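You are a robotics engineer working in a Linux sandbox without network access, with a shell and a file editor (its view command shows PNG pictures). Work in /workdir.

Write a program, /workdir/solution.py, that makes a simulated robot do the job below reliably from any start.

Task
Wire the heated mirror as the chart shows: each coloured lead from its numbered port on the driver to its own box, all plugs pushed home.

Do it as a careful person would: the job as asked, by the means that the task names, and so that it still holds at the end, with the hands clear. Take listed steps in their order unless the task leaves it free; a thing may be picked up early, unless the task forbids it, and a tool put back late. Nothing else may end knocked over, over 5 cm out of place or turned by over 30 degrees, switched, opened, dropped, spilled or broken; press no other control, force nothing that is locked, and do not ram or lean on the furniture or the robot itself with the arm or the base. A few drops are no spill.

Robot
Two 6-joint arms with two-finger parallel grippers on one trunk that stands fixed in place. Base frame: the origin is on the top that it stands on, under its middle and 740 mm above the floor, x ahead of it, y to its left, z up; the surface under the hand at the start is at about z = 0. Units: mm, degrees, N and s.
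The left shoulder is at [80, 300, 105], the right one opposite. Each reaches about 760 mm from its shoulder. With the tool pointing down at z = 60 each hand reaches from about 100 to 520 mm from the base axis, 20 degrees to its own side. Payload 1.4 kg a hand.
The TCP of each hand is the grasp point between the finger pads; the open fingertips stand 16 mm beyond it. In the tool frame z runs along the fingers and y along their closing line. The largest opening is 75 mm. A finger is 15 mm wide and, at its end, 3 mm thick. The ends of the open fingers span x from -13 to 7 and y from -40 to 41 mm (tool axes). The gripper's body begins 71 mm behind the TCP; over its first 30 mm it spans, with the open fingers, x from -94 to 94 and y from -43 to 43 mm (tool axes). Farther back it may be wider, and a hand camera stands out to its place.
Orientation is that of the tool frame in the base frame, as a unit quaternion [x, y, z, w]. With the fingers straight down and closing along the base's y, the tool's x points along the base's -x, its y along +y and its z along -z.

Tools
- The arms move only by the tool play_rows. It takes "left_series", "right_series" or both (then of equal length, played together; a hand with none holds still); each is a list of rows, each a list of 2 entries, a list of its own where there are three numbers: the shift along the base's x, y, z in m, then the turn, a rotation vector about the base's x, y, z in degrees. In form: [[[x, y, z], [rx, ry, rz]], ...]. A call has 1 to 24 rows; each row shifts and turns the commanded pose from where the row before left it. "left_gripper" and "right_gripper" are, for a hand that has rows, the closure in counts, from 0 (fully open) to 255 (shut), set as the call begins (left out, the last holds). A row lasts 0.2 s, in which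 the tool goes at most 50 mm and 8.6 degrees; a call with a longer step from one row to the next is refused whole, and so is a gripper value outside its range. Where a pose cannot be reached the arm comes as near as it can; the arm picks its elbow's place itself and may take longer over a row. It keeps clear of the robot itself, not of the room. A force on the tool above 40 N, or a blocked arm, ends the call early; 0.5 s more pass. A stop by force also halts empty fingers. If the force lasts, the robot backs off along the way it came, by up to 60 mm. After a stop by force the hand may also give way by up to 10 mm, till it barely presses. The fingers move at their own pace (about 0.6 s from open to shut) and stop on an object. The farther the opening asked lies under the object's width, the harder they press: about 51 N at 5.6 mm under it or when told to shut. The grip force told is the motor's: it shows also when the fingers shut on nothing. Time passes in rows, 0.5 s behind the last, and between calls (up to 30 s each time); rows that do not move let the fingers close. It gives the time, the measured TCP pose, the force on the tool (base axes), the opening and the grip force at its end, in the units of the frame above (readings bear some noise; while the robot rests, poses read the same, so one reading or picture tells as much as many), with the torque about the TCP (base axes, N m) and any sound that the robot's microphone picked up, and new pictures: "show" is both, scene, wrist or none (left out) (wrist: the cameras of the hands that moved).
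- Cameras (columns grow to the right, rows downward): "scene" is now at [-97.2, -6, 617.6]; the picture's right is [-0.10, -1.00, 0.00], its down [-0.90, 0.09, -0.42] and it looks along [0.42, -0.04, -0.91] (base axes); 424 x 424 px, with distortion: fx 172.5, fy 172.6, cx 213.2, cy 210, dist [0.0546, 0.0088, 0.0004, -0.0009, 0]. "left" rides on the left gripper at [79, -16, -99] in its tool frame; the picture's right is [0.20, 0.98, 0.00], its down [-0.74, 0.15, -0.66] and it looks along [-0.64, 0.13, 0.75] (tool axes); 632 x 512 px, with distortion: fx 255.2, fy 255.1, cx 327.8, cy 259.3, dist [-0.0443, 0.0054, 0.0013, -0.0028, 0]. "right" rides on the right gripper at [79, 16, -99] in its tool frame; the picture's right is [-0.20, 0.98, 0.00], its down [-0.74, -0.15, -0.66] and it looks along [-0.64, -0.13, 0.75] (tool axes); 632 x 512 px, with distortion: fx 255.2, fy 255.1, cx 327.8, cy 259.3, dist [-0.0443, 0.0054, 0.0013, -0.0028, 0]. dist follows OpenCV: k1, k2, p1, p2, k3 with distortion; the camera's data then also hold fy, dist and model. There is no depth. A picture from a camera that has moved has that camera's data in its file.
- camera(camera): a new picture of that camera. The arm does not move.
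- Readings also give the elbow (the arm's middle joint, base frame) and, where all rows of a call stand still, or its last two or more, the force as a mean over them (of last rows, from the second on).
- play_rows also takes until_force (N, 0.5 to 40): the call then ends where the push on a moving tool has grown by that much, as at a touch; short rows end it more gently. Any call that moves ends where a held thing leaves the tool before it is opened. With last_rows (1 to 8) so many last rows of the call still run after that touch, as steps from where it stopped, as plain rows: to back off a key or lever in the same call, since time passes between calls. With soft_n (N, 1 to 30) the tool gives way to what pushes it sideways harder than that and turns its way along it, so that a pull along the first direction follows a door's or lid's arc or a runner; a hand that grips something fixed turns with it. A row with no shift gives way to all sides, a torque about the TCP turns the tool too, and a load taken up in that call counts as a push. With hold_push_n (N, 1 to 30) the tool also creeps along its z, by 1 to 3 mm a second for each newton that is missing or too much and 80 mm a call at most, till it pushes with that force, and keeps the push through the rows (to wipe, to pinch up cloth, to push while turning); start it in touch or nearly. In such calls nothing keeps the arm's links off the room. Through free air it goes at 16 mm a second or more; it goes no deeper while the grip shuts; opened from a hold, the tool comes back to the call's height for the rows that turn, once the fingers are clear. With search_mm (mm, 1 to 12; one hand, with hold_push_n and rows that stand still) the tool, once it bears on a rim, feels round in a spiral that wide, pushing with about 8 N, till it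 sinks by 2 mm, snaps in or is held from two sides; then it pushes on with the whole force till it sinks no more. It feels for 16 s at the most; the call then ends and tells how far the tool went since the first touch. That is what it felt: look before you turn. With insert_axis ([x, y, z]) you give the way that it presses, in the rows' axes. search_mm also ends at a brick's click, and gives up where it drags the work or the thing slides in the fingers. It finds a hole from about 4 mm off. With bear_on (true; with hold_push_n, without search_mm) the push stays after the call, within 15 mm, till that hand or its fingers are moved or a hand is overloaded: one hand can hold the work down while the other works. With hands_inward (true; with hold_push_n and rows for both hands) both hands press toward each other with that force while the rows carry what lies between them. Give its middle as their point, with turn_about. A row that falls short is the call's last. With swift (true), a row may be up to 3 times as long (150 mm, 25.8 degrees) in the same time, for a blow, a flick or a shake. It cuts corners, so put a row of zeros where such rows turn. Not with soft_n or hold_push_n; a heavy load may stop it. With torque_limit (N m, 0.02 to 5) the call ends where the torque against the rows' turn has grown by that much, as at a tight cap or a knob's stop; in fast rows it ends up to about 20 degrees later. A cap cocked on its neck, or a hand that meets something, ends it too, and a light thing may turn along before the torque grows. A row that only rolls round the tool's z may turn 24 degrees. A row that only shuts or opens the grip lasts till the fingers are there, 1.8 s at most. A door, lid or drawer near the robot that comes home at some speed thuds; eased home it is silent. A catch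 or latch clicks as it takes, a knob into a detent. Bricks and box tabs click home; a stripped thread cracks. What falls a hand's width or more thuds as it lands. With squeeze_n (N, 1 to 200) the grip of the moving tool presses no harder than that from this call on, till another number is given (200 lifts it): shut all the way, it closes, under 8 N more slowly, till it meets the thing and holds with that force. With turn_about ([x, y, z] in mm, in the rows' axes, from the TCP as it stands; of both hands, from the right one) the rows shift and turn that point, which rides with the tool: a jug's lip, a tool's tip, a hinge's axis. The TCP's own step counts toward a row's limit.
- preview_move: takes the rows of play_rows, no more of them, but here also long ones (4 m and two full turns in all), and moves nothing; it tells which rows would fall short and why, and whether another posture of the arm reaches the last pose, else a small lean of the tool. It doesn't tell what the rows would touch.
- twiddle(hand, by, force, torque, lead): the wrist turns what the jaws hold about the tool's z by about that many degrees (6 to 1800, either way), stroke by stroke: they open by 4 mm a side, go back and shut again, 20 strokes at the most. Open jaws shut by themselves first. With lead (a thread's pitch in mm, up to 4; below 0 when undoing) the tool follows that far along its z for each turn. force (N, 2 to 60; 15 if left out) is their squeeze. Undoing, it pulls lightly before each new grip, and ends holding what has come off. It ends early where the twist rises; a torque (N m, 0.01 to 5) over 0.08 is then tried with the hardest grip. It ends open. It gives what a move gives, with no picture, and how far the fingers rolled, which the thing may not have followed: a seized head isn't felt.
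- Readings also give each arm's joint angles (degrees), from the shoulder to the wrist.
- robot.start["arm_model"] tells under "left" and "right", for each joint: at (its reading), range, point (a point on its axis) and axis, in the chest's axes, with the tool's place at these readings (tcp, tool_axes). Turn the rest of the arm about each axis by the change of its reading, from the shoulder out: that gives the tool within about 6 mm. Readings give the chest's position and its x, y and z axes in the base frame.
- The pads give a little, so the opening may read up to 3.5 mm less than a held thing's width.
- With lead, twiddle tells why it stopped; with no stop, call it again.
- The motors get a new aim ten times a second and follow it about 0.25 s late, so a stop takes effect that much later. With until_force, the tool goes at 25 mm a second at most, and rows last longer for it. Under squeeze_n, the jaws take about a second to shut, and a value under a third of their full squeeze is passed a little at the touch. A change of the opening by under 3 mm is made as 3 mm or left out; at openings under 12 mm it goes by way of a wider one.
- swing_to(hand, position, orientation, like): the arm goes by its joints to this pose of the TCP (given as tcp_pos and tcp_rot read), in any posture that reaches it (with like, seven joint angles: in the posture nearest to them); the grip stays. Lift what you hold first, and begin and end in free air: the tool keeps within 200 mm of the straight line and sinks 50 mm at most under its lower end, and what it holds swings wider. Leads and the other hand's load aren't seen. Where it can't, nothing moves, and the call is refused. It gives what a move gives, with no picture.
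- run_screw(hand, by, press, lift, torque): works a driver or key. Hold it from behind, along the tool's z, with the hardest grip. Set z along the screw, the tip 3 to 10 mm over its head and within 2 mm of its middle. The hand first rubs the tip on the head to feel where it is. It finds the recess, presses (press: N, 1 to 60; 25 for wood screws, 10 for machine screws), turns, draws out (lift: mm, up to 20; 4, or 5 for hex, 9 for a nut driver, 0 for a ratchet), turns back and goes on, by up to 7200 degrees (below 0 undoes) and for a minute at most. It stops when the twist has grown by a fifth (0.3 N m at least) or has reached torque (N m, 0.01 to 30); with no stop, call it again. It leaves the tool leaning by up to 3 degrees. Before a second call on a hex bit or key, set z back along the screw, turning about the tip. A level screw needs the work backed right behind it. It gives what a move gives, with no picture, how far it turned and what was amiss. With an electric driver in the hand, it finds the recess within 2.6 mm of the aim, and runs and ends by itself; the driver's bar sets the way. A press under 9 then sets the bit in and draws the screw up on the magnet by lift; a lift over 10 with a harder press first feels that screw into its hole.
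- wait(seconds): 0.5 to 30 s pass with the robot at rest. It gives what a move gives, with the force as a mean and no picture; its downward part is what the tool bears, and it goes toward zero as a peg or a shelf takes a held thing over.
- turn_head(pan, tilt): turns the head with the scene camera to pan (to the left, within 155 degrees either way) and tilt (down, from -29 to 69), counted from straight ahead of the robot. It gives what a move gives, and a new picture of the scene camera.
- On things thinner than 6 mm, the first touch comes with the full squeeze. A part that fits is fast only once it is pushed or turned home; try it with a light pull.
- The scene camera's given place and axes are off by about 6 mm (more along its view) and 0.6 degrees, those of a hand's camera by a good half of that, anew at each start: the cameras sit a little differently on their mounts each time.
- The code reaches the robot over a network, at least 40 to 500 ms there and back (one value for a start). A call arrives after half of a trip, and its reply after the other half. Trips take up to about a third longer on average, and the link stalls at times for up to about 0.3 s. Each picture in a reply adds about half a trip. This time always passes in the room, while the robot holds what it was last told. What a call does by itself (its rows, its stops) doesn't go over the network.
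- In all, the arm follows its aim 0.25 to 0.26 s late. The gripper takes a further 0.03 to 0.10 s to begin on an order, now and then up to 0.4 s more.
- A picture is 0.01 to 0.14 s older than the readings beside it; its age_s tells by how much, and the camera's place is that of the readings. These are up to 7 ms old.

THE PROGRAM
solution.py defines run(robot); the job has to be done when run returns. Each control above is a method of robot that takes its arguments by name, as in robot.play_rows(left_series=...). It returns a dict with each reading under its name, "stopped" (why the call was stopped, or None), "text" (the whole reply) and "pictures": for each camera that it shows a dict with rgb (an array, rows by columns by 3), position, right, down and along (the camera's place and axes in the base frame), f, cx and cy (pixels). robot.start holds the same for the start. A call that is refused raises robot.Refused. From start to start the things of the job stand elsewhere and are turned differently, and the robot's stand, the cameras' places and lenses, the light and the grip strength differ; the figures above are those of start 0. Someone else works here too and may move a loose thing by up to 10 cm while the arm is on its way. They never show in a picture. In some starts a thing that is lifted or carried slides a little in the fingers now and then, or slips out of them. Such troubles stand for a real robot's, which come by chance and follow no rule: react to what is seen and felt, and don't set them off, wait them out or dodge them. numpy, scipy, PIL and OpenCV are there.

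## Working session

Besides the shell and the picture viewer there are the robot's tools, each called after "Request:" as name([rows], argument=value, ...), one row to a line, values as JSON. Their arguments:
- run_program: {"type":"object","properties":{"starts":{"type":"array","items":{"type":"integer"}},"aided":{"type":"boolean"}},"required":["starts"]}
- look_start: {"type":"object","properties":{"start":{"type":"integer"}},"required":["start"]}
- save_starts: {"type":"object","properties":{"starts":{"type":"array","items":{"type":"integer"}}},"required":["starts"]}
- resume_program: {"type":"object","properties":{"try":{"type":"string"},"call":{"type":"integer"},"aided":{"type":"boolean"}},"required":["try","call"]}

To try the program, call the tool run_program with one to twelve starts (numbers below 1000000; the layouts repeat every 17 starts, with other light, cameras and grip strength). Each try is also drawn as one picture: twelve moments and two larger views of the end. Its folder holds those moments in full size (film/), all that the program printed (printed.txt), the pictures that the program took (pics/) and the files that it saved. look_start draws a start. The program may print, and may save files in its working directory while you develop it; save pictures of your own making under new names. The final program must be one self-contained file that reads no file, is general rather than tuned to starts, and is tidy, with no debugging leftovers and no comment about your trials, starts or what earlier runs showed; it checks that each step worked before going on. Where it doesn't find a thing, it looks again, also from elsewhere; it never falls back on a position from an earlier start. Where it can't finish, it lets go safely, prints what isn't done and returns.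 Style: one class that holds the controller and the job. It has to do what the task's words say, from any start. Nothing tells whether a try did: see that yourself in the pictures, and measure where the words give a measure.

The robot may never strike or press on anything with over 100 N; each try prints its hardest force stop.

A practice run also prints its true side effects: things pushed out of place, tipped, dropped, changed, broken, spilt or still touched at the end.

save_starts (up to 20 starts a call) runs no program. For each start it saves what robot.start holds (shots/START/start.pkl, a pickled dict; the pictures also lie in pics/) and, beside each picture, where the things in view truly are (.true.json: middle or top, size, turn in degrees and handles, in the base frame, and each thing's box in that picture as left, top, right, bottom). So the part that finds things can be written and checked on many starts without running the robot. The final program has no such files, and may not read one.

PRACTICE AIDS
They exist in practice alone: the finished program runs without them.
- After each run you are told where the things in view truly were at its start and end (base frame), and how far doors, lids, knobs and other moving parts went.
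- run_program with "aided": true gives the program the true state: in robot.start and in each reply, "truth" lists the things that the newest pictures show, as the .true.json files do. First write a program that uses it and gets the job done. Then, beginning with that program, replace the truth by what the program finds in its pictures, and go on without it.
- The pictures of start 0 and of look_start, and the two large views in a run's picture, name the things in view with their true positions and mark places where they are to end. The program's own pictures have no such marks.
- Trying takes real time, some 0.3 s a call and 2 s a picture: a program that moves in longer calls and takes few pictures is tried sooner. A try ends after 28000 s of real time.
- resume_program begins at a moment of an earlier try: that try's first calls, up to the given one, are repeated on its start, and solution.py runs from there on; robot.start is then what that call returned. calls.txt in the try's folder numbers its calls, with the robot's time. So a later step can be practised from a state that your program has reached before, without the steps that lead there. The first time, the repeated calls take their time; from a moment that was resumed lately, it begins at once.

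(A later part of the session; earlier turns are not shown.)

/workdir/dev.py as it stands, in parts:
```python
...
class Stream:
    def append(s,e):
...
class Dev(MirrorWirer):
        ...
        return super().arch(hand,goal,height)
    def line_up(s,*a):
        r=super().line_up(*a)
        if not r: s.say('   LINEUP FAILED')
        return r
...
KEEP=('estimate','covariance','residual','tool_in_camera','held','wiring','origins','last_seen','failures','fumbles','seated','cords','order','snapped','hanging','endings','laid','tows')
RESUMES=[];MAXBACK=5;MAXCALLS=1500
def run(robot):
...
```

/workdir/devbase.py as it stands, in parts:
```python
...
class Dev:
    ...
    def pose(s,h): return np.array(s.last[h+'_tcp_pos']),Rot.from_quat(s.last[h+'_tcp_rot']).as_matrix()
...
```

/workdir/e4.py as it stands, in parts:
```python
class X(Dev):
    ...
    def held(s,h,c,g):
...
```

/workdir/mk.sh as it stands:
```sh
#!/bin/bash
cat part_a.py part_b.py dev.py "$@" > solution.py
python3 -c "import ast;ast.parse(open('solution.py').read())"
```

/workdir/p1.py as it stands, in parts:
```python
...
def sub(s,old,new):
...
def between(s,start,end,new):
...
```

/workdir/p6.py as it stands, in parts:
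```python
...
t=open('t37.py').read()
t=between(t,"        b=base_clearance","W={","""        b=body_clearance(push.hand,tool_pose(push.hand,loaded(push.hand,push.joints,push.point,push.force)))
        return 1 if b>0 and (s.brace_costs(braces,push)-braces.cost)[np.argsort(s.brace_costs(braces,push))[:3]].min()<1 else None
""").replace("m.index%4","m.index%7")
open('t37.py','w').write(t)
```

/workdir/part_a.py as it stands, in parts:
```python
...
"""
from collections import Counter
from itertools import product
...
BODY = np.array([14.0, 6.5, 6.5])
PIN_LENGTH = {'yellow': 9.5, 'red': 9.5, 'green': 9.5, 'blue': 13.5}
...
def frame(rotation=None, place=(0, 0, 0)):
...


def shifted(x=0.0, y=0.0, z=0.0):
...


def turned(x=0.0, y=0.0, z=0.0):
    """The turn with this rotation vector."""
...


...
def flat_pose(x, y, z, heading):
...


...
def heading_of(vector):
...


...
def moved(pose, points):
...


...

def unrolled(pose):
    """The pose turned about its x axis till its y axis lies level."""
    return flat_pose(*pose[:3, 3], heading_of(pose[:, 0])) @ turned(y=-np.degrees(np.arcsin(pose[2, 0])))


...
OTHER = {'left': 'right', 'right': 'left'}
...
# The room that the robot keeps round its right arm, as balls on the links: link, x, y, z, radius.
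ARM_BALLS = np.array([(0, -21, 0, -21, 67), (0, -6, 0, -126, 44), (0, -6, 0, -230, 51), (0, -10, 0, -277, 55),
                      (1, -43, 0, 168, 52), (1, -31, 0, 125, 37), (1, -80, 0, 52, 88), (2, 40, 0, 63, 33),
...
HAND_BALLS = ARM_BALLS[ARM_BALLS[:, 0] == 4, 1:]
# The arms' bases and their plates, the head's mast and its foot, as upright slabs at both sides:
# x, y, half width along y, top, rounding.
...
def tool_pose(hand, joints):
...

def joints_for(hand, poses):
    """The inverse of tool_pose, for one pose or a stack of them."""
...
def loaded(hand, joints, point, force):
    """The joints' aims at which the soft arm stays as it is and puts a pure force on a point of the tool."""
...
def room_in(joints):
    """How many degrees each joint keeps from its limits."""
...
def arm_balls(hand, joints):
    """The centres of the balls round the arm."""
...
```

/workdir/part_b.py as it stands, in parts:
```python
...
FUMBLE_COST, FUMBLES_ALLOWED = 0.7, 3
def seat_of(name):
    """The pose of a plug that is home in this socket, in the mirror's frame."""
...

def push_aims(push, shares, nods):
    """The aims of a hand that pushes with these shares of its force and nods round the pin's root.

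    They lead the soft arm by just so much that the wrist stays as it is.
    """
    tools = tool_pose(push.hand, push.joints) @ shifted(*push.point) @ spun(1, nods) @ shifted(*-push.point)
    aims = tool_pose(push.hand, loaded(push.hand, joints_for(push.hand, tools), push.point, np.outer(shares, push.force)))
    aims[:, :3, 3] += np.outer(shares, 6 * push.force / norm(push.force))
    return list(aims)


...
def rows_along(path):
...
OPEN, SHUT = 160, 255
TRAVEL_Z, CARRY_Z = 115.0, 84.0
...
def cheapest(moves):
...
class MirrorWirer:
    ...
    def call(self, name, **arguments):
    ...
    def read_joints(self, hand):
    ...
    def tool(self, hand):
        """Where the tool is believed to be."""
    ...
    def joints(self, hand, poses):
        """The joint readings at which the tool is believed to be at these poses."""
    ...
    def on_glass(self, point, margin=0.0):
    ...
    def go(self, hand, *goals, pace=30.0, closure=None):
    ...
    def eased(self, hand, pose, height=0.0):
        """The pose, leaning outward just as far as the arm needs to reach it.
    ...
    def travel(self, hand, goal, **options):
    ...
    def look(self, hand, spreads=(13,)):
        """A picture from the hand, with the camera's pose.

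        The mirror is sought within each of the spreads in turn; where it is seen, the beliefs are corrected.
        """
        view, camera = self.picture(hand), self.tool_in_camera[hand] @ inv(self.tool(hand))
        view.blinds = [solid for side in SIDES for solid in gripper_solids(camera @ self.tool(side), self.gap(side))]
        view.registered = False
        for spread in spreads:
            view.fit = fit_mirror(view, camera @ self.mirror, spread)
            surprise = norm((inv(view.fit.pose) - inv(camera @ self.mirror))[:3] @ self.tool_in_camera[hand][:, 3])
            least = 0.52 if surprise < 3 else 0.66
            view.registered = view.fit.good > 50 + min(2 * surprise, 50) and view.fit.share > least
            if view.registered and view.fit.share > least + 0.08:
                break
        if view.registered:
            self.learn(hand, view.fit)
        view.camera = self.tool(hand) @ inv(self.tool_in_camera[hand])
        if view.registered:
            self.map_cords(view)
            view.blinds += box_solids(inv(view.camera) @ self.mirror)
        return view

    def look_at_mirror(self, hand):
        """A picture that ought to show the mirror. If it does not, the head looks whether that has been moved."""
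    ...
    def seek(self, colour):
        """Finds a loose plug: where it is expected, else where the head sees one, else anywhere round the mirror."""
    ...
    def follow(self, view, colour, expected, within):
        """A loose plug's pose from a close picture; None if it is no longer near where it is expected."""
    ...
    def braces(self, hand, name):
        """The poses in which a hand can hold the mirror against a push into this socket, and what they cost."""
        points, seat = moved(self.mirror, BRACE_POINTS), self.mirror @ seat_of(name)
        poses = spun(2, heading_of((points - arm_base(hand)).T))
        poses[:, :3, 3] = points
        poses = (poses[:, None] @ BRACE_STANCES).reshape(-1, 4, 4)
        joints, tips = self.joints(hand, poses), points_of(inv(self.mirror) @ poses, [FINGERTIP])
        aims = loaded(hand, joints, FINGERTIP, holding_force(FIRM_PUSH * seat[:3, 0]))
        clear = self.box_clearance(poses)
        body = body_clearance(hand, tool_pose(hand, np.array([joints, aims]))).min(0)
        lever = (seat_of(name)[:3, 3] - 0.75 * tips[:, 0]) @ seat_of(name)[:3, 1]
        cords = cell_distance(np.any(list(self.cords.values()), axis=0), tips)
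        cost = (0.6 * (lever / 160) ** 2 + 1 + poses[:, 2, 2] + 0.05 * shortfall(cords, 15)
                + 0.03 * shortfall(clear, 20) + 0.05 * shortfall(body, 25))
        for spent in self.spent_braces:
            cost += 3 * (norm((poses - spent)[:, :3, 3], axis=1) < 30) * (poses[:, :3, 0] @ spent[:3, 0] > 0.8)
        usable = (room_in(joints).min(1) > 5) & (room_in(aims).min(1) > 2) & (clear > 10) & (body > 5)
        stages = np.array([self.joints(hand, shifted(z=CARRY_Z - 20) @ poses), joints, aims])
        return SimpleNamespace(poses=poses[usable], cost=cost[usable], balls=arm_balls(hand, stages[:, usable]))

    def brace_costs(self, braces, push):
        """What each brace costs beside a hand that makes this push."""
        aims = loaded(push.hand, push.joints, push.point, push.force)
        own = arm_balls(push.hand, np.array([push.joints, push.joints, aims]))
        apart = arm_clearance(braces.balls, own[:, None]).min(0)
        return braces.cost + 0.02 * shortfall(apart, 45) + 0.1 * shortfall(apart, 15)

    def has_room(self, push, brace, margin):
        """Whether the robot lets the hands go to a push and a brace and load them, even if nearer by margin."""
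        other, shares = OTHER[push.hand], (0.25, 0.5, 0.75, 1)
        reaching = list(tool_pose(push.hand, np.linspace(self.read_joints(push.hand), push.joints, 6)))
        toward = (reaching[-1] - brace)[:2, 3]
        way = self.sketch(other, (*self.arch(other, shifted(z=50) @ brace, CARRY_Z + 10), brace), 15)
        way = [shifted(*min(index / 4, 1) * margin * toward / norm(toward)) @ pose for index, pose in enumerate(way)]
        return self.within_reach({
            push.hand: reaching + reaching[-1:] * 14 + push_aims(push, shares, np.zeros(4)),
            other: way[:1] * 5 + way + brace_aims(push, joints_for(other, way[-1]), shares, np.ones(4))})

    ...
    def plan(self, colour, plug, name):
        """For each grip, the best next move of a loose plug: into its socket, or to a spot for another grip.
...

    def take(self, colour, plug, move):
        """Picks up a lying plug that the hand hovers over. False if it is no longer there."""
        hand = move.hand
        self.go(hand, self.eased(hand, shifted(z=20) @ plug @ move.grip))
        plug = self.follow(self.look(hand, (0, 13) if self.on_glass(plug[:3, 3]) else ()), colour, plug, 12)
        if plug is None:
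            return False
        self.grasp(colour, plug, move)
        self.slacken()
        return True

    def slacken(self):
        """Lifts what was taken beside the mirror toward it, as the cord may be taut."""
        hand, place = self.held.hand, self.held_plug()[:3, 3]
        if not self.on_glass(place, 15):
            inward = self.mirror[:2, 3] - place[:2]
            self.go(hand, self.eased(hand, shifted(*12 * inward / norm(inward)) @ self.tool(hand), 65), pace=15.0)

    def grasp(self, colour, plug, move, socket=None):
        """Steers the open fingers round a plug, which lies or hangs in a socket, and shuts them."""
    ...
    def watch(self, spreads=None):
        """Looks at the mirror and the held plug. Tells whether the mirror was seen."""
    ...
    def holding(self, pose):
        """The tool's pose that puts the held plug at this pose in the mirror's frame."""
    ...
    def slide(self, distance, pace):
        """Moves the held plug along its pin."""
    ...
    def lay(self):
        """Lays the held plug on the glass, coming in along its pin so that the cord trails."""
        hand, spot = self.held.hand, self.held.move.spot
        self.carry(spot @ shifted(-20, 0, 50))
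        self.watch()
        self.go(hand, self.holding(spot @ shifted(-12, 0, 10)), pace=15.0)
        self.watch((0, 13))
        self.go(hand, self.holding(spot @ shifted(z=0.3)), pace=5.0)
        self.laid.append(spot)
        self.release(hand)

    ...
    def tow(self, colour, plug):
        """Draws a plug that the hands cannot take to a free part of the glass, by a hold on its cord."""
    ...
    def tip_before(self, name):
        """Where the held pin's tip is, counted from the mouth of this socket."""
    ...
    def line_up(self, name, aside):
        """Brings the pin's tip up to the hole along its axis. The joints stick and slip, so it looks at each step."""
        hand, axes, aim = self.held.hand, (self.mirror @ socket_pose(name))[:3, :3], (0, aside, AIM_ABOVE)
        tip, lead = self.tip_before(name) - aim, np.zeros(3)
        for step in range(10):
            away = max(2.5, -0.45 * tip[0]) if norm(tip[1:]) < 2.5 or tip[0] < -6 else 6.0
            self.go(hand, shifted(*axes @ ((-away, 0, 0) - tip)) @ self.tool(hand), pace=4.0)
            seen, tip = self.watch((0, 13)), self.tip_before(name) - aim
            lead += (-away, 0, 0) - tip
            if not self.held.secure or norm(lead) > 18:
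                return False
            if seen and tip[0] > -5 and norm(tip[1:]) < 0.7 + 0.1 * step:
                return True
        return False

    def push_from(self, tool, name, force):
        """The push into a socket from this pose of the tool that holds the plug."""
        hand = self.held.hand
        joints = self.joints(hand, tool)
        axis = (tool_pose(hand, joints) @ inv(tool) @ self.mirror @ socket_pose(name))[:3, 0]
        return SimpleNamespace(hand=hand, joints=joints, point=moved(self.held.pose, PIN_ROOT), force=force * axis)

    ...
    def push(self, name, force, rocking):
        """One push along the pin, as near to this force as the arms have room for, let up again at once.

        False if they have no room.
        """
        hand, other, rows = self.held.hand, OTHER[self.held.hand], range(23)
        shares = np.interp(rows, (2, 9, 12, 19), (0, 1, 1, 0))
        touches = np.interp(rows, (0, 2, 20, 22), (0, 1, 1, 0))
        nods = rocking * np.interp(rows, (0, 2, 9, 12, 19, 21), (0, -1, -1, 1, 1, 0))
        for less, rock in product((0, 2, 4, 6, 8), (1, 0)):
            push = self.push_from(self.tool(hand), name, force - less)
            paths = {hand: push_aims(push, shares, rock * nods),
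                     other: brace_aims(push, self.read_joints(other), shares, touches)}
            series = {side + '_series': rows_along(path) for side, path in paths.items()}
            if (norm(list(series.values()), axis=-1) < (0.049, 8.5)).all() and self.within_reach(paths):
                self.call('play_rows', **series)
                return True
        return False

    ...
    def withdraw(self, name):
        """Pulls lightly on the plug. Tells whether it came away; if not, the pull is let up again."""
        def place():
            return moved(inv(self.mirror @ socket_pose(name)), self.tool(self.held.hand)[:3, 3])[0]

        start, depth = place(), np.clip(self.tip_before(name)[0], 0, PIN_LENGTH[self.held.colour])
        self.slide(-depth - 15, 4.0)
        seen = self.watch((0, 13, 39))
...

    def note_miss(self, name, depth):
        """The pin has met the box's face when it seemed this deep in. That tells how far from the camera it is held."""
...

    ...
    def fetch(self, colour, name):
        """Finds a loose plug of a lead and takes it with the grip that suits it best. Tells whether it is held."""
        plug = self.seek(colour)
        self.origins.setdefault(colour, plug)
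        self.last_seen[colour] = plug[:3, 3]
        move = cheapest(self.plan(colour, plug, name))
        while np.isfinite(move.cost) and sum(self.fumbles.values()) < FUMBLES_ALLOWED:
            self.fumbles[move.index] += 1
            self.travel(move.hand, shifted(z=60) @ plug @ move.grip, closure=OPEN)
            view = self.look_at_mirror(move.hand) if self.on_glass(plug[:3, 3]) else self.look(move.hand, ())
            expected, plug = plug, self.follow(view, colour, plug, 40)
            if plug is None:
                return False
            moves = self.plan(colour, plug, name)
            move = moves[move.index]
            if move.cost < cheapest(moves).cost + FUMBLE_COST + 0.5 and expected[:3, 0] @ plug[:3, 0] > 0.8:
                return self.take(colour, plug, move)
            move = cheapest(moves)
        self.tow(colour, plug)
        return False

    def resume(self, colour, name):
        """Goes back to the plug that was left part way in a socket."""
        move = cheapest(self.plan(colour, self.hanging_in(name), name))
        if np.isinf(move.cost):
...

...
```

```bash
cd /workdir && grep -n "^def " part_a.py | sed -n 24,70p; sed -n '/^def fit_plug/,/^def spot_plugs/p' part_a.py; cat > t72.py <<'E'
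import glob,re,sys
import numpy as np
def nums(s): return [float(x) for x in re.findall(r'-?\d+\.?\d*',s)]
E=[]
for r in sorted(sum([glob.glob('runs/%s_*'%a) for a in sys.argv[1:]],[])):
    pl=[]
    for l in open(r+'/trace.txt'):
        w=l.split()
        if len(w)<3: continue
        k=w[2]
        if k=='ADVANCE': pl=[]
        if k in('plug','seek') and '[(' in l:
            a=nums(re.search(r'\[(.*?)\]',l).group(1));t=nums(l[l.index('[('):]);pl.append((a[4] if k=='plug' else a[3],90-t[4]))
        if k=='took' and len(pl)>=3 and 'REGRIP' not in l: E.append([pl[0][0],pl[-2][0],pl[-1][0],pl[-1][1]])
E=np.array(E);print(len(E))
for n,e in (('seek',E[:,0]),('hover',E[:,1]),('take',E[:,2]),('median',np.median(E[:,:3],1)),('mean',E[:,:3].mean(1)),('zero',0*E[:,0]),('minabs',np.sign(np.median(E[:,:3],1))*np.abs(E[:,:3]).min(1)),('shr',(lambda m:m*m*m/(m*m+25))(np.median(E[:,:3],1)))):
    d=np.minimum(np.abs(e-E[:,3]),np.abs(e+E[:,3]));print(n,'rms %.1f'%np.sqrt((d**2).mean()),'>4:',(d>4).sum(),'>8:',(d>8).sum())
print(np.round(E[np.abs(E[:,3])>3]).astype(int).tolist())
E
python3 t72.py 039 032
```

```text
210:def make_view(picture):
228:def project(view, points):
239:def rays_of(view, camera, pixels):
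245:def on_plane(view, camera, pixels, height):
252:def sample(image, pixels, outside=0.0):
259:def colour_mask(view, colour):
273:def colour_strength(view, colour):
283:def edge_samples(start, end, rising, channel, count):
289:def rounded_box_outline(low, high, fillet, eye, spacing):
308:def find_edges(view, image, outline, pose, reach):
336:def fit_outline(view, image, outline, pose, reaches, doubt, anchor=None):
377:def gripper_solids(tool, gap):
382:def fit_fingers(view, guess, gap):
398:def mirror_markings():
427:def box_solids(pose):
432:def mirror_outline(view, pose):
443:def mirror_image(view):
448:def fit_mirror(view, guess, spread):
463:def spot_mirror(view):
496:def taper(start, end, start_radius, end_radius):
503:def covered(view, pose, solid, pixels, margin):
509:def plug_outline(view, pose, colour):
519:def fit_plug(view, colour, guess, doubt, reaches=(5, 4, 3, 2, 1.5)):
529:def plug_likeness(view, colour, pose, slack):
553:def resting(view, pose, ground):
559:def fit_lying(view, colour, guess, ground, doubt):
576:def find_plugs(view, colour, grounds):
610:def in_line(view, pose, other):
616:def trace_cord(view, colour, plug, lengths):
636:def spot_plugs(view, colour):
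654:def drawn_lines(view, colour):
678:def read_chart(view):
def fit_plug(view, colour, guess, doubt, reaches=(5, 4, 3, 2, 1.5)):
    """Fits a plug's pose in the camera's frame."""
    strength = colour_strength(view, colour)
    level = np.median(sample(strength, project(view, moved(guess, BODY_CORNERS * 0.4))))
    image = 0.4 * np.minimum(strength / max(level, 12), 1.5)
    doubt = np.array(doubt, float)
    rough = fit_outline(view, image, plug_outline(view, guess, colour), guess, reaches[:-2], doubt).pose
    return fit_outline(view, image, plug_outline(view, rough, colour), rough, reaches[-2:], doubt, guess)


def plug_likeness(view, colour, pose, slack):
    """How well a plug's shape at this pose matches the colour mask, and the best shift of it in pixels."""
    solids = [project(view, moved(pose, solid)) for solid in (BODY_CORNERS, TAIL)]
    pin = project(view, moved(pose, taper(BODY[0] + 2, BODY[0] + 12, 3, 3)))
    low = np.floor(np.concatenate(solids + [pin]).min(0)) - 4
    size = (np.ceil(np.concatenate(solids + [pin]).max(0)) + 4 - low).astype(int)
    if size.max() > 260:
        return -1.0, np.zeros(2)

    def drawn(points):
        corners = cv2.convexHull(np.round((points - low) * 8).astype(np.int32))
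        return cv2.fillConvexPoly(np.zeros(size[::-1], np.uint8), corners, 255, cv2.LINE_8, 3) > 0

    body, tail = drawn(solids[0]), drawn(solids[1])
    shape = body | tail
    rim = (cv2.dilate(body.astype(np.uint8), np.ones((7, 7))) > 0) | drawn(pin)
    template = (shape - 0.6 * (rim & ~shape)).astype(np.float32)
    patch = cv2.warpAffine(colour_mask(view, colour), np.array([[1, 0, slack - low[0]], [0, 1, slack - low[1]]]),
                           tuple(int(side) + 2 * slack for side in size))
    match = cv2.matchTemplate(patch, template, cv2.TM_CCORR)
    _, best, _, place = cv2.minMaxLoc(match)
    return (2 * best - shape.sum()) / body.sum(), np.array(place) - slack


def resting(view, pose, ground):
    """A plug's pose, moved along the line of sight till the plug rests on the ground."""
    eye, height = view.camera[:3, 3], ground + 1.3 + (BODY - 1.3) @ np.abs(pose[2, :3])
    return frame(pose[:3, :3], eye + (pose[:3, 3] - eye) * (height - eye[2]) / (pose[2, 3] - eye[2]))


def fit_lying(view, colour, guess, ground, doubt):
    """Fits a plug that rests on the ground, where its cord may have tipped or rolled it. Poses are in the base frame."""
    plugs = []
    for roll in (0, 30, -30):
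        pose = unrolled(guess) @ turned(x=roll)
        for _ in range(3):
            pose = resting(view, pose if roll else unrolled(pose), ground)
            fit = fit_plug(view, colour, inv(view.camera) @ pose, (8, 8, doubt, 15 if roll else 2, 6, 15))
            pose = view.camera @ fit.pose
        plugs.append(SimpleNamespace(pose=unrolled(resting(view, pose, ground) if roll else pose),
                                     share=fit.share - (0.05 if roll else 0),
                                     likeness=plug_likeness(view, colour, fit.pose, 1)[0]))
        if plugs[0].share > 0.75 and plugs[0].likeness > 0.5:
            break
    return max(plugs, key=lambda plug: plug.share + plug.likeness)


def find_plugs(view, colour, grounds):
    """The plugs of a colour that lie in view, best first.

    grounds(view, pixel) lists the heights of what may be under a plug there, each with how far it may be off.
    """
    camera, mask = view.camera, colour_mask(view, colour)
    depth = cv2.GaussianBlur(cv2.distanceTransform((mask > 0.5).astype(np.uint8), cv2.DIST_L2, 5), (0, 0), 1.0)
    rows, columns = np.nonzero((depth >= cv2.dilate(depth, np.ones((5, 5)))) & (depth > 1.8))
    if not len(rows):
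        return []
    peaks = np.c_[columns, rows].astype(float)
    places = on_plane(view, camera, peaks, GLASS_Z + 4)
    distances = norm(places - camera[:3, 3], axis=1)
    radii = depth[rows, columns] * moved(inv(camera), places)[:, 2] / view.f[0]
    order = [i for i in np.argsort(distances - 20 * radii) if 3.6 < radii[i] < 16 and distances[i] < 480]
    plugs, tried = [], []
    for index in order:
        if len(tried) >= 10 or any(norm(places[index] - other) < 12 for other in tried):
            continue
        tried.append(places[index])
        for ground, doubt in grounds(view, peaks[index]):
            place = on_plane(view, camera, peaks[index], ground + BODY[2])[0]
            slack = int(2 + 7 * view.f[0] / distances[index])
            tries = [(*plug_likeness(view, colour, inv(camera) @ flat_pose(*place, heading), slack), heading)
                     for heading in range(0, 360, 12)]
            likeness, offset, heading = max(tries, key=lambda item: item[0])
            if likeness > 0.05:
                place = on_plane(view, camera, peaks[index] + offset, ground + BODY[2])[0]
                plugs.append(fit_lying(view, colour, flat_pose(*place, heading), ground, doubt))
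    plugs = sorted((plug for plug in plugs if plug.share > 0.5 and plug.likeness > 0.4),
                   key=lambda plug: -plug.share - plug.likeness)
    return [plug for i, plug in enumerate(plugs) if not any(in_line(view, plug.pose, other.pose) for other in plugs[:i])]


def in_line(view, pose, other):
    """Whether two plugs' places are the same as seen from the camera."""
    eye = view.camera[:3, 3]
    return norm(np.cross(other[:3, 3] - eye, pose[:3, 3] - eye)) < 13 * norm(pose[:3, 3] - eye)


def trace_cord(view, colour, plug, lengths):
    """Places on a lying plug's cord at these lengths behind its middle, as far as the picture shows it."""
    pixels = np.argwhere(colour_mask(view, colour) > 0.35)[:, ::-1]
    points = np.nan_to_num(on_plane(view, view.camera, pixels, BOARD_Z), nan=1e4)
    local = moved(inv(plug), points)
    points = points[(norm(local, axis=1) < max(lengths)) & (np.abs(local[:, :2]) > (28, 14)).any(1)]
    points = np.r_[[moved(plug, (-30, 0, 0))[:2]], 2 * np.unique(np.round(points[:, :2] / 2), axis=0)]
    tree = cKDTree(points)
    for gap in (12.0, 25.0, 45.0):
        along, before = dijkstra(tree.sparse_distance_matrix(tree, gap).tocsr(), indices=0, return_predecessors=True)
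        path = [np.where(np.isfinite(along), along, 0).argmax()]
        if along[path[0]] > 90:
            break
    while path[0]:
        path.insert(0, before[path[0]])
    lengths = [length - 30 for length in lengths if length - 30 < along[path[-1]]]
    places = np.array([np.interp(lengths, along[path], points[path, axis]) for axis in (0, 1)]).T
    return points[tree.query(places)[1]]


def spot_plugs(view, colour):
355
seek rms 4.0 >4: 95 >8: 17
hover rms 3.9 >4: 69 >8: 20
take rms 3.7 >4: 56 >8: 16
median rms 2.9 >4: 35 >8: 7
mean rms 2.7 >4: 38 >8: 5
zero rms 5.8 >4: 52 >8: 30
minabs rms 3.2 >4: 32 >8: 12
shr rms 2.5 >4: 27 >8: 5
[[8, 5, 2, 4], [20, 20, 22, 22], [-1, 16, 16, 18], [6, 6, 9, 4], [19, 14, 7, 20], [4, 6, 5, 6], [12, 0, 2, 5], [3, 2, 4, 4], [6, 5, 5, 6], [1, 9, 9, 8], [13, 10, 10, 11], [3, 2, 2, 5], [6, 12, 14, 11], [12, 2, 2, 7], [2, 11, 5, 7], [7, 6, 3, 5], [11, 19, 16, 19], [10, -7, 15, 18], [0, 11, 10, 10], [5, 6, 5, 7], [2, 6, 1, 7], [-5, 3, 3, 4], [18, 18, 17, 18], [11, 5, 3, 6], [-3, 15, 11, 7], [7, 8, 8, 7], [6, 20, 19, 20], [-9, -3, -5, -4], [6, 14, 13, 13], [8, 5, 2, 6], [4, 6, 6, 5], [-4, 5, 7, 7], [12, 9, 3, 6], [4, 2, 2, 4], [6, 6, 4, 8], [-11, -8, -8, -7], [5, -3, 2, 4], [2, 5, 4, 7], [10, 3, 3, 4], [19, 14, 15, 16], [17, 11, 11, 12], [8, 9, 3, 9], [10, 14, 14, 14], [20, 17, 14, 17], [18, 14, 12, 13], [17, 15, 7, 17], [41, 19, 22, 42], [30, 28, 28, 29], [16, 14, 6, 17], [22, 11, 18, 24], [25, 22, 22, 24], [24, 23, 11, 27], [16, 0, 6, 18], [9, 3, 7, 10], [8, 4, 3, 4], [17, 17, 18, 17], [14, 7, 4, 7], [2, 3, 5, 5], [16, 16, 17, 19], [18, 9, 11, 12], [3, 7, 10, 13]]
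```

```bash
cd /workdir && cp part_a.py bak39_a.py && cp part_b.py bak39_b.py && cat p1.py && cat > p70.py <<'E'
from p1 import *
E
```

```text
import re
def sub(s,old,new):
    assert s.count(old)==1,(s.count(old),old[:70]);return s.replace(old,new)
def between(s,start,end,new):
    assert s.count(start)==1,(s.count(start),start);i=s.index(start);j=s.index(end,i+1);return s[:i]+new+s[j:]
```

```bash
cd /workdir && cat > p70.py <<'E'
from p1 import *
a=open('part_a.py').read();b=open('part_b.py').read()
a=between(a,"ARM_BALLS = np.array([(0, -21","# The arms' bases and their plates",'''LINK_BALLS = np.array([(0, -21, 0, -21, 67), (0, -6, 0, -126, 44), (0, -6, 0, -230, 51), (0, -10, 0, -277, 55),
                       (1, -43, 0, 168, 52), (1, -31, 0, 125, 37), (1, -80, 0, 52, 88), (2, 40, 0, 63, 33),
                       (2, 6, 0, -4, 50), (3, 2, 0, 64, 36), (3, 4, 0, 5, 38), (4, -16, 0, -119, 20),
                       (4, -40, 0, -70, 20), (4, -8, 0, -10, 15), (4, 95, 28, -115, 8)]
                      + [(4, x, side * y, z, radius) for side in (1, -1) for x, y, z, radius in (
                          (2, 43, 9, 4), (-25, 48, -2, 1), (6, 67, -62, 2), (-33, 72, -59, 0), (-77, 69, -53, 1),
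                          (-99, 54, -61, 2), (64, 24, -108, 4))])
HAND_BALLS = LINK_BALLS[LINK_BALLS[:, 0] == 4, 1:]
# Between the two arms, the shut fingers count as well.
ARM_BALLS = np.r_[LINK_BALLS, [(4, 0, 0, 6, 14), (4, -10, 0, -13, 22), (4, -17, 0, -42, 30)]]
''')
a=sub(a,'''def unrolled(pose):
    """The pose turned about its x axis till its y axis lies level."""
    return flat_pose(*pose[:3, 3], heading_of(pose[:, 0])) @ turned(y=-np.degrees(np.arcsin(pose[2, 0])))
''','''def pitch_of(pose):
    return -np.degrees(np.arcsin(pose[2, 0]))


def unrolled(pose):
    """The pose turned about its x axis till its y axis lies level."""
    return flat_pose(*pose[:3, 3], heading_of(pose[:, 0])) @ turned(y=pitch_of(pose))
''')
a=sub(a,'''def resting(view, pose, ground):
    """A plug's pose, moved along the line of sight till the plug rests on the ground."""
    eye, height = view.camera[:3, 3], ground + 1.3 + (BODY - 1.3) @ np.abs(pose[2, :3])
    return frame(pose[:3, :3], eye + (pose[:3, 3] - eye) * (height - eye[2]) / (pose[2, 3] - eye[2]))
''','''def height_of(pose):
    """How high the middle of a plug that is turned like this lies above the ground."""
    return 1.3 + (BODY - 1.3) @ np.abs(pose[2, :3])


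def resting(view, pose, ground):
    """A plug's pose, moved along the line of sight till the plug rests on the ground."""
    eye, height = view.camera[:3, 3], ground + height_of(pose)
    return frame(pose[:3, :3], eye + (pose[:3, 3] - eye) * (height - eye[2]) / (pose[2, 3] - eye[2]))


def steadied(view, sightings):
    """The last sighting of a lying plug, with the pitch that all of them agree on. Most plugs lie flat."""
    plug, pitch = sightings[-1], np.median([pitch_of(pose) for pose in sightings])
    change = pitch ** 3 / (pitch ** 2 + 20) - pitch_of(plug)
    return resting(view, plug @ turned(y=change), plug[2, 3] - height_of(plug))
''')
# registration with few marks
b=sub(b,'''            least = 0.52 if surprise < 3 else 0.66
            view.registered = view.fit.good > 50 + min(2 * surprise, 50) and view.fit.share > least
''','''            least, fewest = 0.52 if surprise < 3 else 0.66, 50 if view.fit.share < 0.8 else 34
            view.registered = view.fit.good > fewest + min(2 * surprise, 50) and view.fit.share > least
''')
# braces
b=sub(b,'''        usable = (room_in(joints).min(1) > 5) & (room_in(aims).min(1) > 2) & (clear > 10) & (body > 5)
        stages = np.array([self.joints(hand, shifted(z=CARRY_Z - 20) @ poses), joints, aims])
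''','''        lane = norm(tips - moved(seat_of(name), [(x, 0, -20) for x in range(-80, 1, 20)]), axis=-1).min(1)
        usable = (room_in(joints).min(1) > 5) & (room_in(aims).min(1) > 2) & (clear > 10) & (body > 5) & (lane > 50)
        stages = np.array([self.joints(hand, shifted(z=CARRY_Z - 20) @ poses), joints, joints, aims])
''')
b=sub(b,'''        """What each brace costs beside a hand that makes this push."""
        aims = loaded(push.hand, push.joints, push.point, push.force)
        own = arm_balls(push.hand, np.array([push.joints, push.joints, aims]))
''','''        """What each brace costs beside a hand that waits while it is set down, and then makes this push."""
        aims, waiting = loaded(push.hand, push.joints, push.point, push.force), waiting_joints(push)
        own = arm_balls(push.hand, np.array([waiting, waiting, push.joints, aims]))
''')
b=sub(b,'''        reaching = list(tool_pose(push.hand, np.linspace(self.read_joints(push.hand), push.joints, 6)))
''','''        reaching = list(tool_pose(push.hand, np.linspace(self.read_joints(push.hand), waiting_joints(push), 6)))
''')
b=sub(b,'''        other, shares = OTHER[push.hand], (0.25, 0.5, 0.75, 1)
''','''        other, shares = OTHER[push.hand], (0, 0.25, 0.5, 0.75, 1)
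''')
b=sub(b,"push_aims(push, shares, np.zeros(4))","push_aims(push, shares, np.zeros(5))")
b=sub(b,"joints_for(other, way[-1]), shares, np.ones(4))","joints_for(other, way[-1]), shares, np.ones(5))")
b=sub(b,'''def push_aims(push, shares, nods):''','''def waiting_joints(push):
    """Where the hand waits with its plug, a little before the socket."""
    return joints_for(push.hand, shifted(*-25 * push.force / norm(push.force)) @ tool_pose(push.hand, push.joints))


def push_aims(push, shares, nods):''')
b=sub(b,'''    aims = tool_pose(push.hand, loaded(push.hand, joints_for(push.hand, tools), push.point, np.outer(shares, push.force)))
''','''    joints = loaded(push.hand, joints_for(push.hand, tools), push.point, np.outer(shares, push.force))
    aims = tool_pose(push.hand, joints)
''')
# take / fetch
b=between(b,"    def take(self, colour, plug, move):","    def slacken(self):",'''    def take(self, colour, sightings, move):
        """Picks up a lying plug that the hand hovers over. False if it is no longer there."""
        hand, expected = move.hand, sightings[-1]
        self.go(hand, self.eased(hand, shifted(z=20) @ expected @ move.grip))
        view = self.look(hand, (0, 13) if self.on_glass(expected[:3, 3]) else ())
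        plug = self.follow(view, colour, expected, 12)
        if plug is None:
            return False
        self.grasp(colour, steadied(view, sightings + [plug]), move)
        self.slacken()
        return True

''')
b=between(b,"        plug = self.seek(colour)\n        self.origins.setdefault","    def resume(self",'''        plug = self.seek(colour)
        self.origins.setdefault(colour, plug)
        self.last_seen[colour] = plug[:3, 3]
        move, sightings = cheapest(self.plan(colour, plug, name)), [plug]
        while np.isfinite(move.cost) and sum(self.fumbles.values()) < FUMBLES_ALLOWED:
            self.fumbles[move.index] += 1
            self.travel(move.hand, shifted(z=60) @ plug @ move.grip, closure=OPEN)
            view = self.look_at_mirror(move.hand) if self.on_glass(plug[:3, 3]) else self.look(move.hand, ())
            expected, plug = plug, self.follow(view, colour, plug, 40)
            if plug is None:
                return False
            unturned = expected[:3, 0] @ plug[:3, 0] > 0.8
            sightings = sightings + [plug] if unturned else [plug]
            moves = self.plan(colour, steadied(view, sightings), name)
            move = moves[move.index]
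            if unturned and move.cost < cheapest(moves).cost + 1.2 * sum(self.fumbles.values()):
                return self.take(colour, sightings, move)
            move = cheapest(moves)
        self.tow(colour, plug)
        return False

''')
# lay
b=sub(b,"self.go(hand, self.holding(spot @ shifted(-12, 0, 10)), pace=15.0)","self.go(hand, self.eased(hand, self.holding(spot @ shifted(-12, 0, 10))), pace=15.0)")
b=sub(b,"self.go(hand, self.holding(spot @ shifted(z=0.3)), pace=5.0)","self.go(hand, self.eased(hand, self.holding(spot @ shifted(z=0.3))), pace=5.0)")
# line up
b=between(b,"        tip, lead = self.tip_before(name) - aim, np.zeros(3)","    def push_from(self",'''        tip, lead, seen = self.tip_before(name) - aim, np.zeros(3), False
        for tolerance in (0.7, 0.8, 0.9, 1.0, 1.1, 1.3, 1.6, 2.0, 2.4, 2.8):
            away = max(2.5, -0.45 * tip[0]) if norm(tip[1:]) < 2.5 or tip[0] < -6 else 6.0
            self.go(hand, shifted(*axes @ ((-away, 0, 0) - tip)) @ self.tool(hand), pace=4.0)
            seen, tip = self.watch((0, 13)) or seen, self.tip_before(name) - aim
            lead += (-away, 0, 0) - tip
            if not self.held.secure or norm(lead) > 18:
                break
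            if seen and tip[0] > -5 and norm(tip[1:]) < tolerance:
                return True
        self.go(hand, shifted(*-axes @ lead) @ self.tool(hand), pace=4.0)
        return False

''')
# push
b=sub(b,'''                self.call('play_rows', **series)
                return True
''','''                short = re.search(r'out of reach.*?row (\\d+)', self.call('play_rows', **series)['text'])
                if short and not self.state['stopped']:
                    self.call('play_rows', **{side + '_series': rows_along(path[int(short[1])::-1])
                                              for side, path in paths.items()})
                return True
''')
a=sub(a,"from collections import Counter","import re\nfrom collections import Counter")
b=between(b,"        start, depth = place(), np.clip(","    def note_miss(",'''        start, depth = place(), np.clip(self.tip_before(name)[0], -3, PIN_LENGTH[self.held.colour])
        pulls = [max(depth, 0) + 15] + [10] * int(depth < 3)
        for pull in pulls:
            self.slide(-pull, 4.0)
            if self.watch((0, 13, 39)) and start - place() > depth + 5:
                self.held.socket = None
                return True
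        self.slide(sum(pulls) - (start - place()), 4.0)
        return False

''')
open('part_a.py','w').write(a);open('part_b.py','w').write(b)
d=open('dev.py').read()
d=sub(d,"MAXBACK=5;MAXCALLS=1500","MAXBACK=12;MAXCALLS=1700")
d=sub(d,"def line_up(s,*a):","def steady(s): pass\n    def line_up(s,*a):").replace("    def steady(s): pass\n","")
open('dev.py','w').write(d)
E
python3 p70.py && ./mk.sh && python3 t70.py "45,350,LAMP A,7,30" "39,400,LAMP A,7,30" "41,299,1,7,0" "37,180,LAMP A,7,30" "45,350,LAMP A,0,0" | awk 'NR%15>0 && NR%15<6'
```

```text
45,350,LAMP A,7,30 [ 318. -149.    4.]Traceback (most recent call last):
  File "/workdir/t70.py", line 13, in <module>
    aims=loaded(p.hand,p.joints,p.point,p.force);own=arm_balls(p.hand,np.array([p.joints,p.joints,aims]));apart=arm_clearance(b.balls,own[:,None])
                                                                                                                ~~~~~~~~~~~~~^^^^^^^^^^^^^^^^^^^^^
  File "<string>", line 203, in arm_clearance
ValueError: operands could not be broadcast together with shapes (4,155,32,1,3) (3,1,1,32,3) 
```

```bash
cd /workdir && sed -i 's/np.array(\[p.joints,p.joints,aims\])/np.array([waiting_joints(p),waiting_joints(p),p.joints,aims])/; s/\[:14\]/[:4]/' t70.py && python3 t70.py "45,350,LAMP A,7,30" "39,400,LAMP A,7,30" "41,299,1,7,0" "37,180,LAMP A,7,30" "45,350,LAMP A,0,0"; time python3 t37.py 0 1 2 3 4 5 6 7 8 9 10 11 12 13 14 15 16
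```

```text
45,350,LAMP A,7,30 [ 318. -149.    4.]
  4.79 0.87 [-30.  80.  12.] tilt 30 x [9. 5.] [ -7.  -7. -13. 150.]
  5.18 1.44 [-30.  40.  12.] tilt 30 x [9. 4.] [-10. -11.   2. 122.]
  5.75 0.59 [-30.  80.  12.] tilt 30 x [-9. -5.] [-23.  -8. -10.  94.]
  5.92 0.21 [-110.   80.   12.] tilt 0 x [5. 9.] [-28.  -0.  11.  49.]
39,400,LAMP A,7,30 [ 288. -225.  -12.]
  6.06 2.31 [-30.  80.  12.] tilt 30 x [8. 6.] [-11.  -1.  -1. 139.]
  6.11 1.31 [-70.  40.  12.] tilt 30 x [-9. -5.] [-20. -14.  -7. 144.]
  6.64 0.35 [10. 80. 12.] tilt 30 x [7. 7.] [-32. -27. -12. 134.]
  6.67 0.35 [10. 80. 12.] tilt 30 x [-7. -7.] [-33. -30.  -6.  93.]
41,299,1,7,0 [ 338. -141.  -10.]
  1.00 0.51 [-30. 160.  12.] tilt 30 x [-9. -2.] [ 20.  30.  24. 124.]
  1.32 0.44 [ 10. 160.  12.] tilt 30 x [5. 8.] [ 13.  23.  21. 147.]
  1.66 0.32 [-110.  120.   12.] tilt 15 x [7. 7.] [ 12.   9.  10. 183.]
  1.79 0.11 [ 10. 160.  12.] tilt 15 x [-5. -8.] [ 8.  6.  7. 59.]
37,180,LAMP A,7,30 [ 313. -187.   11.]
  4.63 0.48 [-110.  120.   12.] tilt 0 x [6. 8.] [-15.   9.   6.  25.]
  5.06 1.16 [-110.   80.   12.] tilt 15 x [6. 8.] [-12.  16.  13.  41.]
  5.50 0.59 [-30.  80.  12.] tilt 30 x [5. 8.] [-18. -21.  -5. 126.]
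  5.58 0.55 [-30.  80.  12.] tilt 30 x [-10.  -3.] [-22. -14. -13.  77.]
45,350,LAMP A,0,0 [ 318. -149.    4.]
  0.79 0.60 [10.  0. 12.] tilt 15 x [-4.  9.] [ 43.  43.  35. 125.]
  0.80 0.80 [-30. -40.  12.] tilt 0 x [-4.  9.] [ 63.  52.  58. 138.]
  0.80 0.80 [ 10. -40.  12.] tilt 0 x [-9.  4.] [ 65.  60.  58. 104.]
  0.80 0.80 [-30. -40.  12.] tilt 0 x [-9.  4.] [ 73.  58.  68. 105.]
Still running in the background as job /tmp/bash_jobs.1000/ea37be18f367 (pid 11375).
```

```bash
cat /tmp/bash_jobs.1000/ea37be18f367/stdout | tail -n +26; cat /tmp/bash_jobs.1000/ea37be18f367/stderr; ps aux | grep t37 | head -3
```

```text
agent    11606  0.0  0.0   4320  2624 ?        S    14:54   0:00 grep t37
```

```bash
cat /tmp/bash_jobs.1000/ea37be18f367/stdout | tail -n +26; cat /tmp/bash_jobs.1000/ea37be18f367/stderr
```

```text
0 [288 -26 -11] G l1(2.6) l0 | l1(3.4) l0b88 r0 Y r1(2.1) r0 | r1(2.9) r0b-40 l0 B l1(1.8) l0 | l1(3.0) r3 R r1(1.7)b28 r0 | r1(1.8)b34 l1
1 [ 294 -132 1] G l1(2.3) l0 | l1(2.9) r1 r0 Y r1(2.1) r0 | r1(3.7) r0b-100 l0 B l1(1.6) l0 | l1(2.1) r3 R r1(1.6) r0 | r1(1.8) l3
2 [300 15 -6] G l1(2.2) l0 | l1(3.3) l0b88 r0 Y r1(2.1) r0 | r1(2.9) r0b-40 l0 B l1(1.6) l0 | l1(2.2) r1 R r1(1.7)b26 r0 | r1(1.7)b26 l1
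3 [ 305 -188 11] G r1(1.8) r0 | l1(3.0)b-37 l0b27 r0 Y r1(2.0) r0 | r1(2.5) l1 B l1(2.1)b-31 l0 | l1(1.6)b-31 r1 R r1(1.6) r0 | r2(1.7)
4 [330 175 3] G l1(2.0) l0 | l1(3.5) l0b88 r0 Y r1(2.9) l1 l0 | l1(1.7) l0 B l1(1.6) l0 | l1(1.8) r3 R r1(2.0) r0 | r1(1.8) l1
5 [ 300 -220 -11] G r1(1.7) r0 | r1(1.8) r0 Y r1(2.0) r0 | r1(3.5) r0b-88 l0 B l1(2.3) l0 | l1(2.0) r3 R r1(1.6) r0 | r6(3.4) l3
6 [242 -10 -10] G l2(2.8) r2 | l1(3.5) r2 Y r2(2.4) r0 | r1(3.2)b28 r0b-52 l0 B l1(1.8) l0 | l1(3.6) l4 R r1(1.8)b34 r0 | r1(2.8)b34 l3
7 [ 318 -148 -12] G l1(3.2) l4 | r1(1.8)b28 r0 Y r1(2.1) r0 | r1(3.1) r0b-64 l0 B l1(1.8) l0 | l1(2.8) r3 R r1(1.6) r0 | r1(1.8) l3
8 [ 321 -173 4] G r3(1.8) r0 | l1(2.8)b-25 r1 r0 Y r1(2.0) r0 | r1(3.8) r0b-100 l0 B l1(2.0)b-28 l0 | l1(1.6)b-28 r1 R r1(1.6) r0 | r1(1.9) l3
9 [303 167 3] G l1(2.1) l0 | l1(3.6) l0b100 r0 Y l1(1.8)b-28 l0 | l1(1.8) l0 B l1(1.6) l0 | l1(1.8) r3 R r1(1.8)b26 r0 | r1(1.9)b26 l3
10 [233 -2 5] G l2(2.4) l0 | l1(3.3)b-25 l0b64 r0 Y r2(2.9) l2 | r1(3.4) r0 B l2(1.9) l0 | l1(4.7)b-28 r3
11 [ 319 -152 4] G l1(2.9)b-25 r1 r0 | l1(2.8)b-25 r1 r0 Y r1(2.0) r0 | r1(3.7) r0b-100 l0 B l1(1.9)b-28 l0 | l1(1.6)b-28 r1 R r1(1.6) r0 | r1(1.8) l3
12 [290 9 7] G l1(2.1) l0 | l1(3.0) l0b52 r0 Y r1(2.2) r0 | r1(3.3) r0b-76 l0 B l1(1.6) l0 | l1(1.7) r1 R r1(1.6) r0 | r1(2.6) l3
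13 [279 69 -3] Y r1(2.1) r0 | l2(2.6)b-28 l0 B l1(1.6) l0 | l1(2.1) r1 R r2(1.9) r0 | r2(2.9) l3
14 [ 317 -199 3] G r3(1.8) r0 | l1(3.0)b-28 r1 r0 Y r1(2.0) r0 | r1(3.9) r0b-100 l0 B l1(1.9)b-28 l0 | l1(1.6)b-28 r1 R r1(1.6) r0 | r1(2.0) l3
15 [281 29 1] G l1(2.2) l0 | l1(3.2) l0b76 r0 Y r1(2.1) r0 | r1(3.1) r0b-52 l0 B l1(1.6) l0 | l1(2.1) r1
16 [280 130 3] G l1(2.1) l0 | l1(3.7) l0b100 r0 Y r1(2.2) r0 | r1(2.8) l1 l0 B l1(1.6) l0 | l1(1.8) r3 R r1(1.7)b26 r0 | r1(3.0)b26 l3

real	26m18.689s
user	24m22.450s
sys	1m31.487s
```

```bash
cd /workdir && for r in runs/039_* runs/032_*; do echo $r $(stat -c '%y' $r/trace.txt | cut -c12-19) $(grep " END " $r/trace.txt | tail -1); done; ls runs/039_start18 | head -20
```

```text
runs/039_start18 11:35:56 987 1434 END 8 real 3558 s cpu 301
runs/039_start35 11:37:50 1026 1549 END 8 real 3646 s cpu 332
runs/039_start37 11:31:54 778 1328 END 8 real 3267 s cpu 245
runs/039_start39 11:38:32 1018 1582 END 8 real 3691 s cpu 304
runs/039_start40 11:35:58 927 1317 END 8 real 3560 s cpu 282
runs/039_start41 11:48:23 1177 1875 END 8 real 4305 s cpu 333
runs/039_start42 11:27:11 734 1397 END 3 real 3008 s cpu 277
runs/039_start44 11:44:25 1123 1509 END 8 real 4043 s cpu 320
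runs/039_start45 11:31:30 814 1300 END 8 real 3291 s cpu 269
runs/039_start49 11:41:08 1078 1607 END 8 real 3819 s cpu 362
runs/032_start18 05:54:23 109 258 END 0 real 284 s cpu 24
runs/032_start19 06:28:09 689 1040 END 8 real 2337 s cpu 183
runs/032_start21 06:24:51 616 985 END 8 real 2140 s cpu 163
runs/032_start23 06:23:10 649 915 END 8 real 2039 s cpu 164
runs/032_start25 06:28:59 640 1188 END 8 real 2359 s cpu 168
runs/032_start26 06:29:41 651 1055 END 8 real 2402 s cpu 168
runs/032_start27 06:08:13 354 580 END 3 real 1086 s cpu 140
runs/032_start28 06:31:09 695 1166 END 8 real 2518 s cpu 181
runs/032_start31 06:31:32 621 1303 END 8 real 2513 s cpu 152
runs/032_start32 06:14:32 431 741 END 4 real 1463 s cpu 124
calls.txt
film
film.png
looks.pkl
pics
printed.txt
snaps.pkl
solution.py
trace.txt
```

```bash
cd /workdir && ./mk.sh
```

```text
(no output)
```

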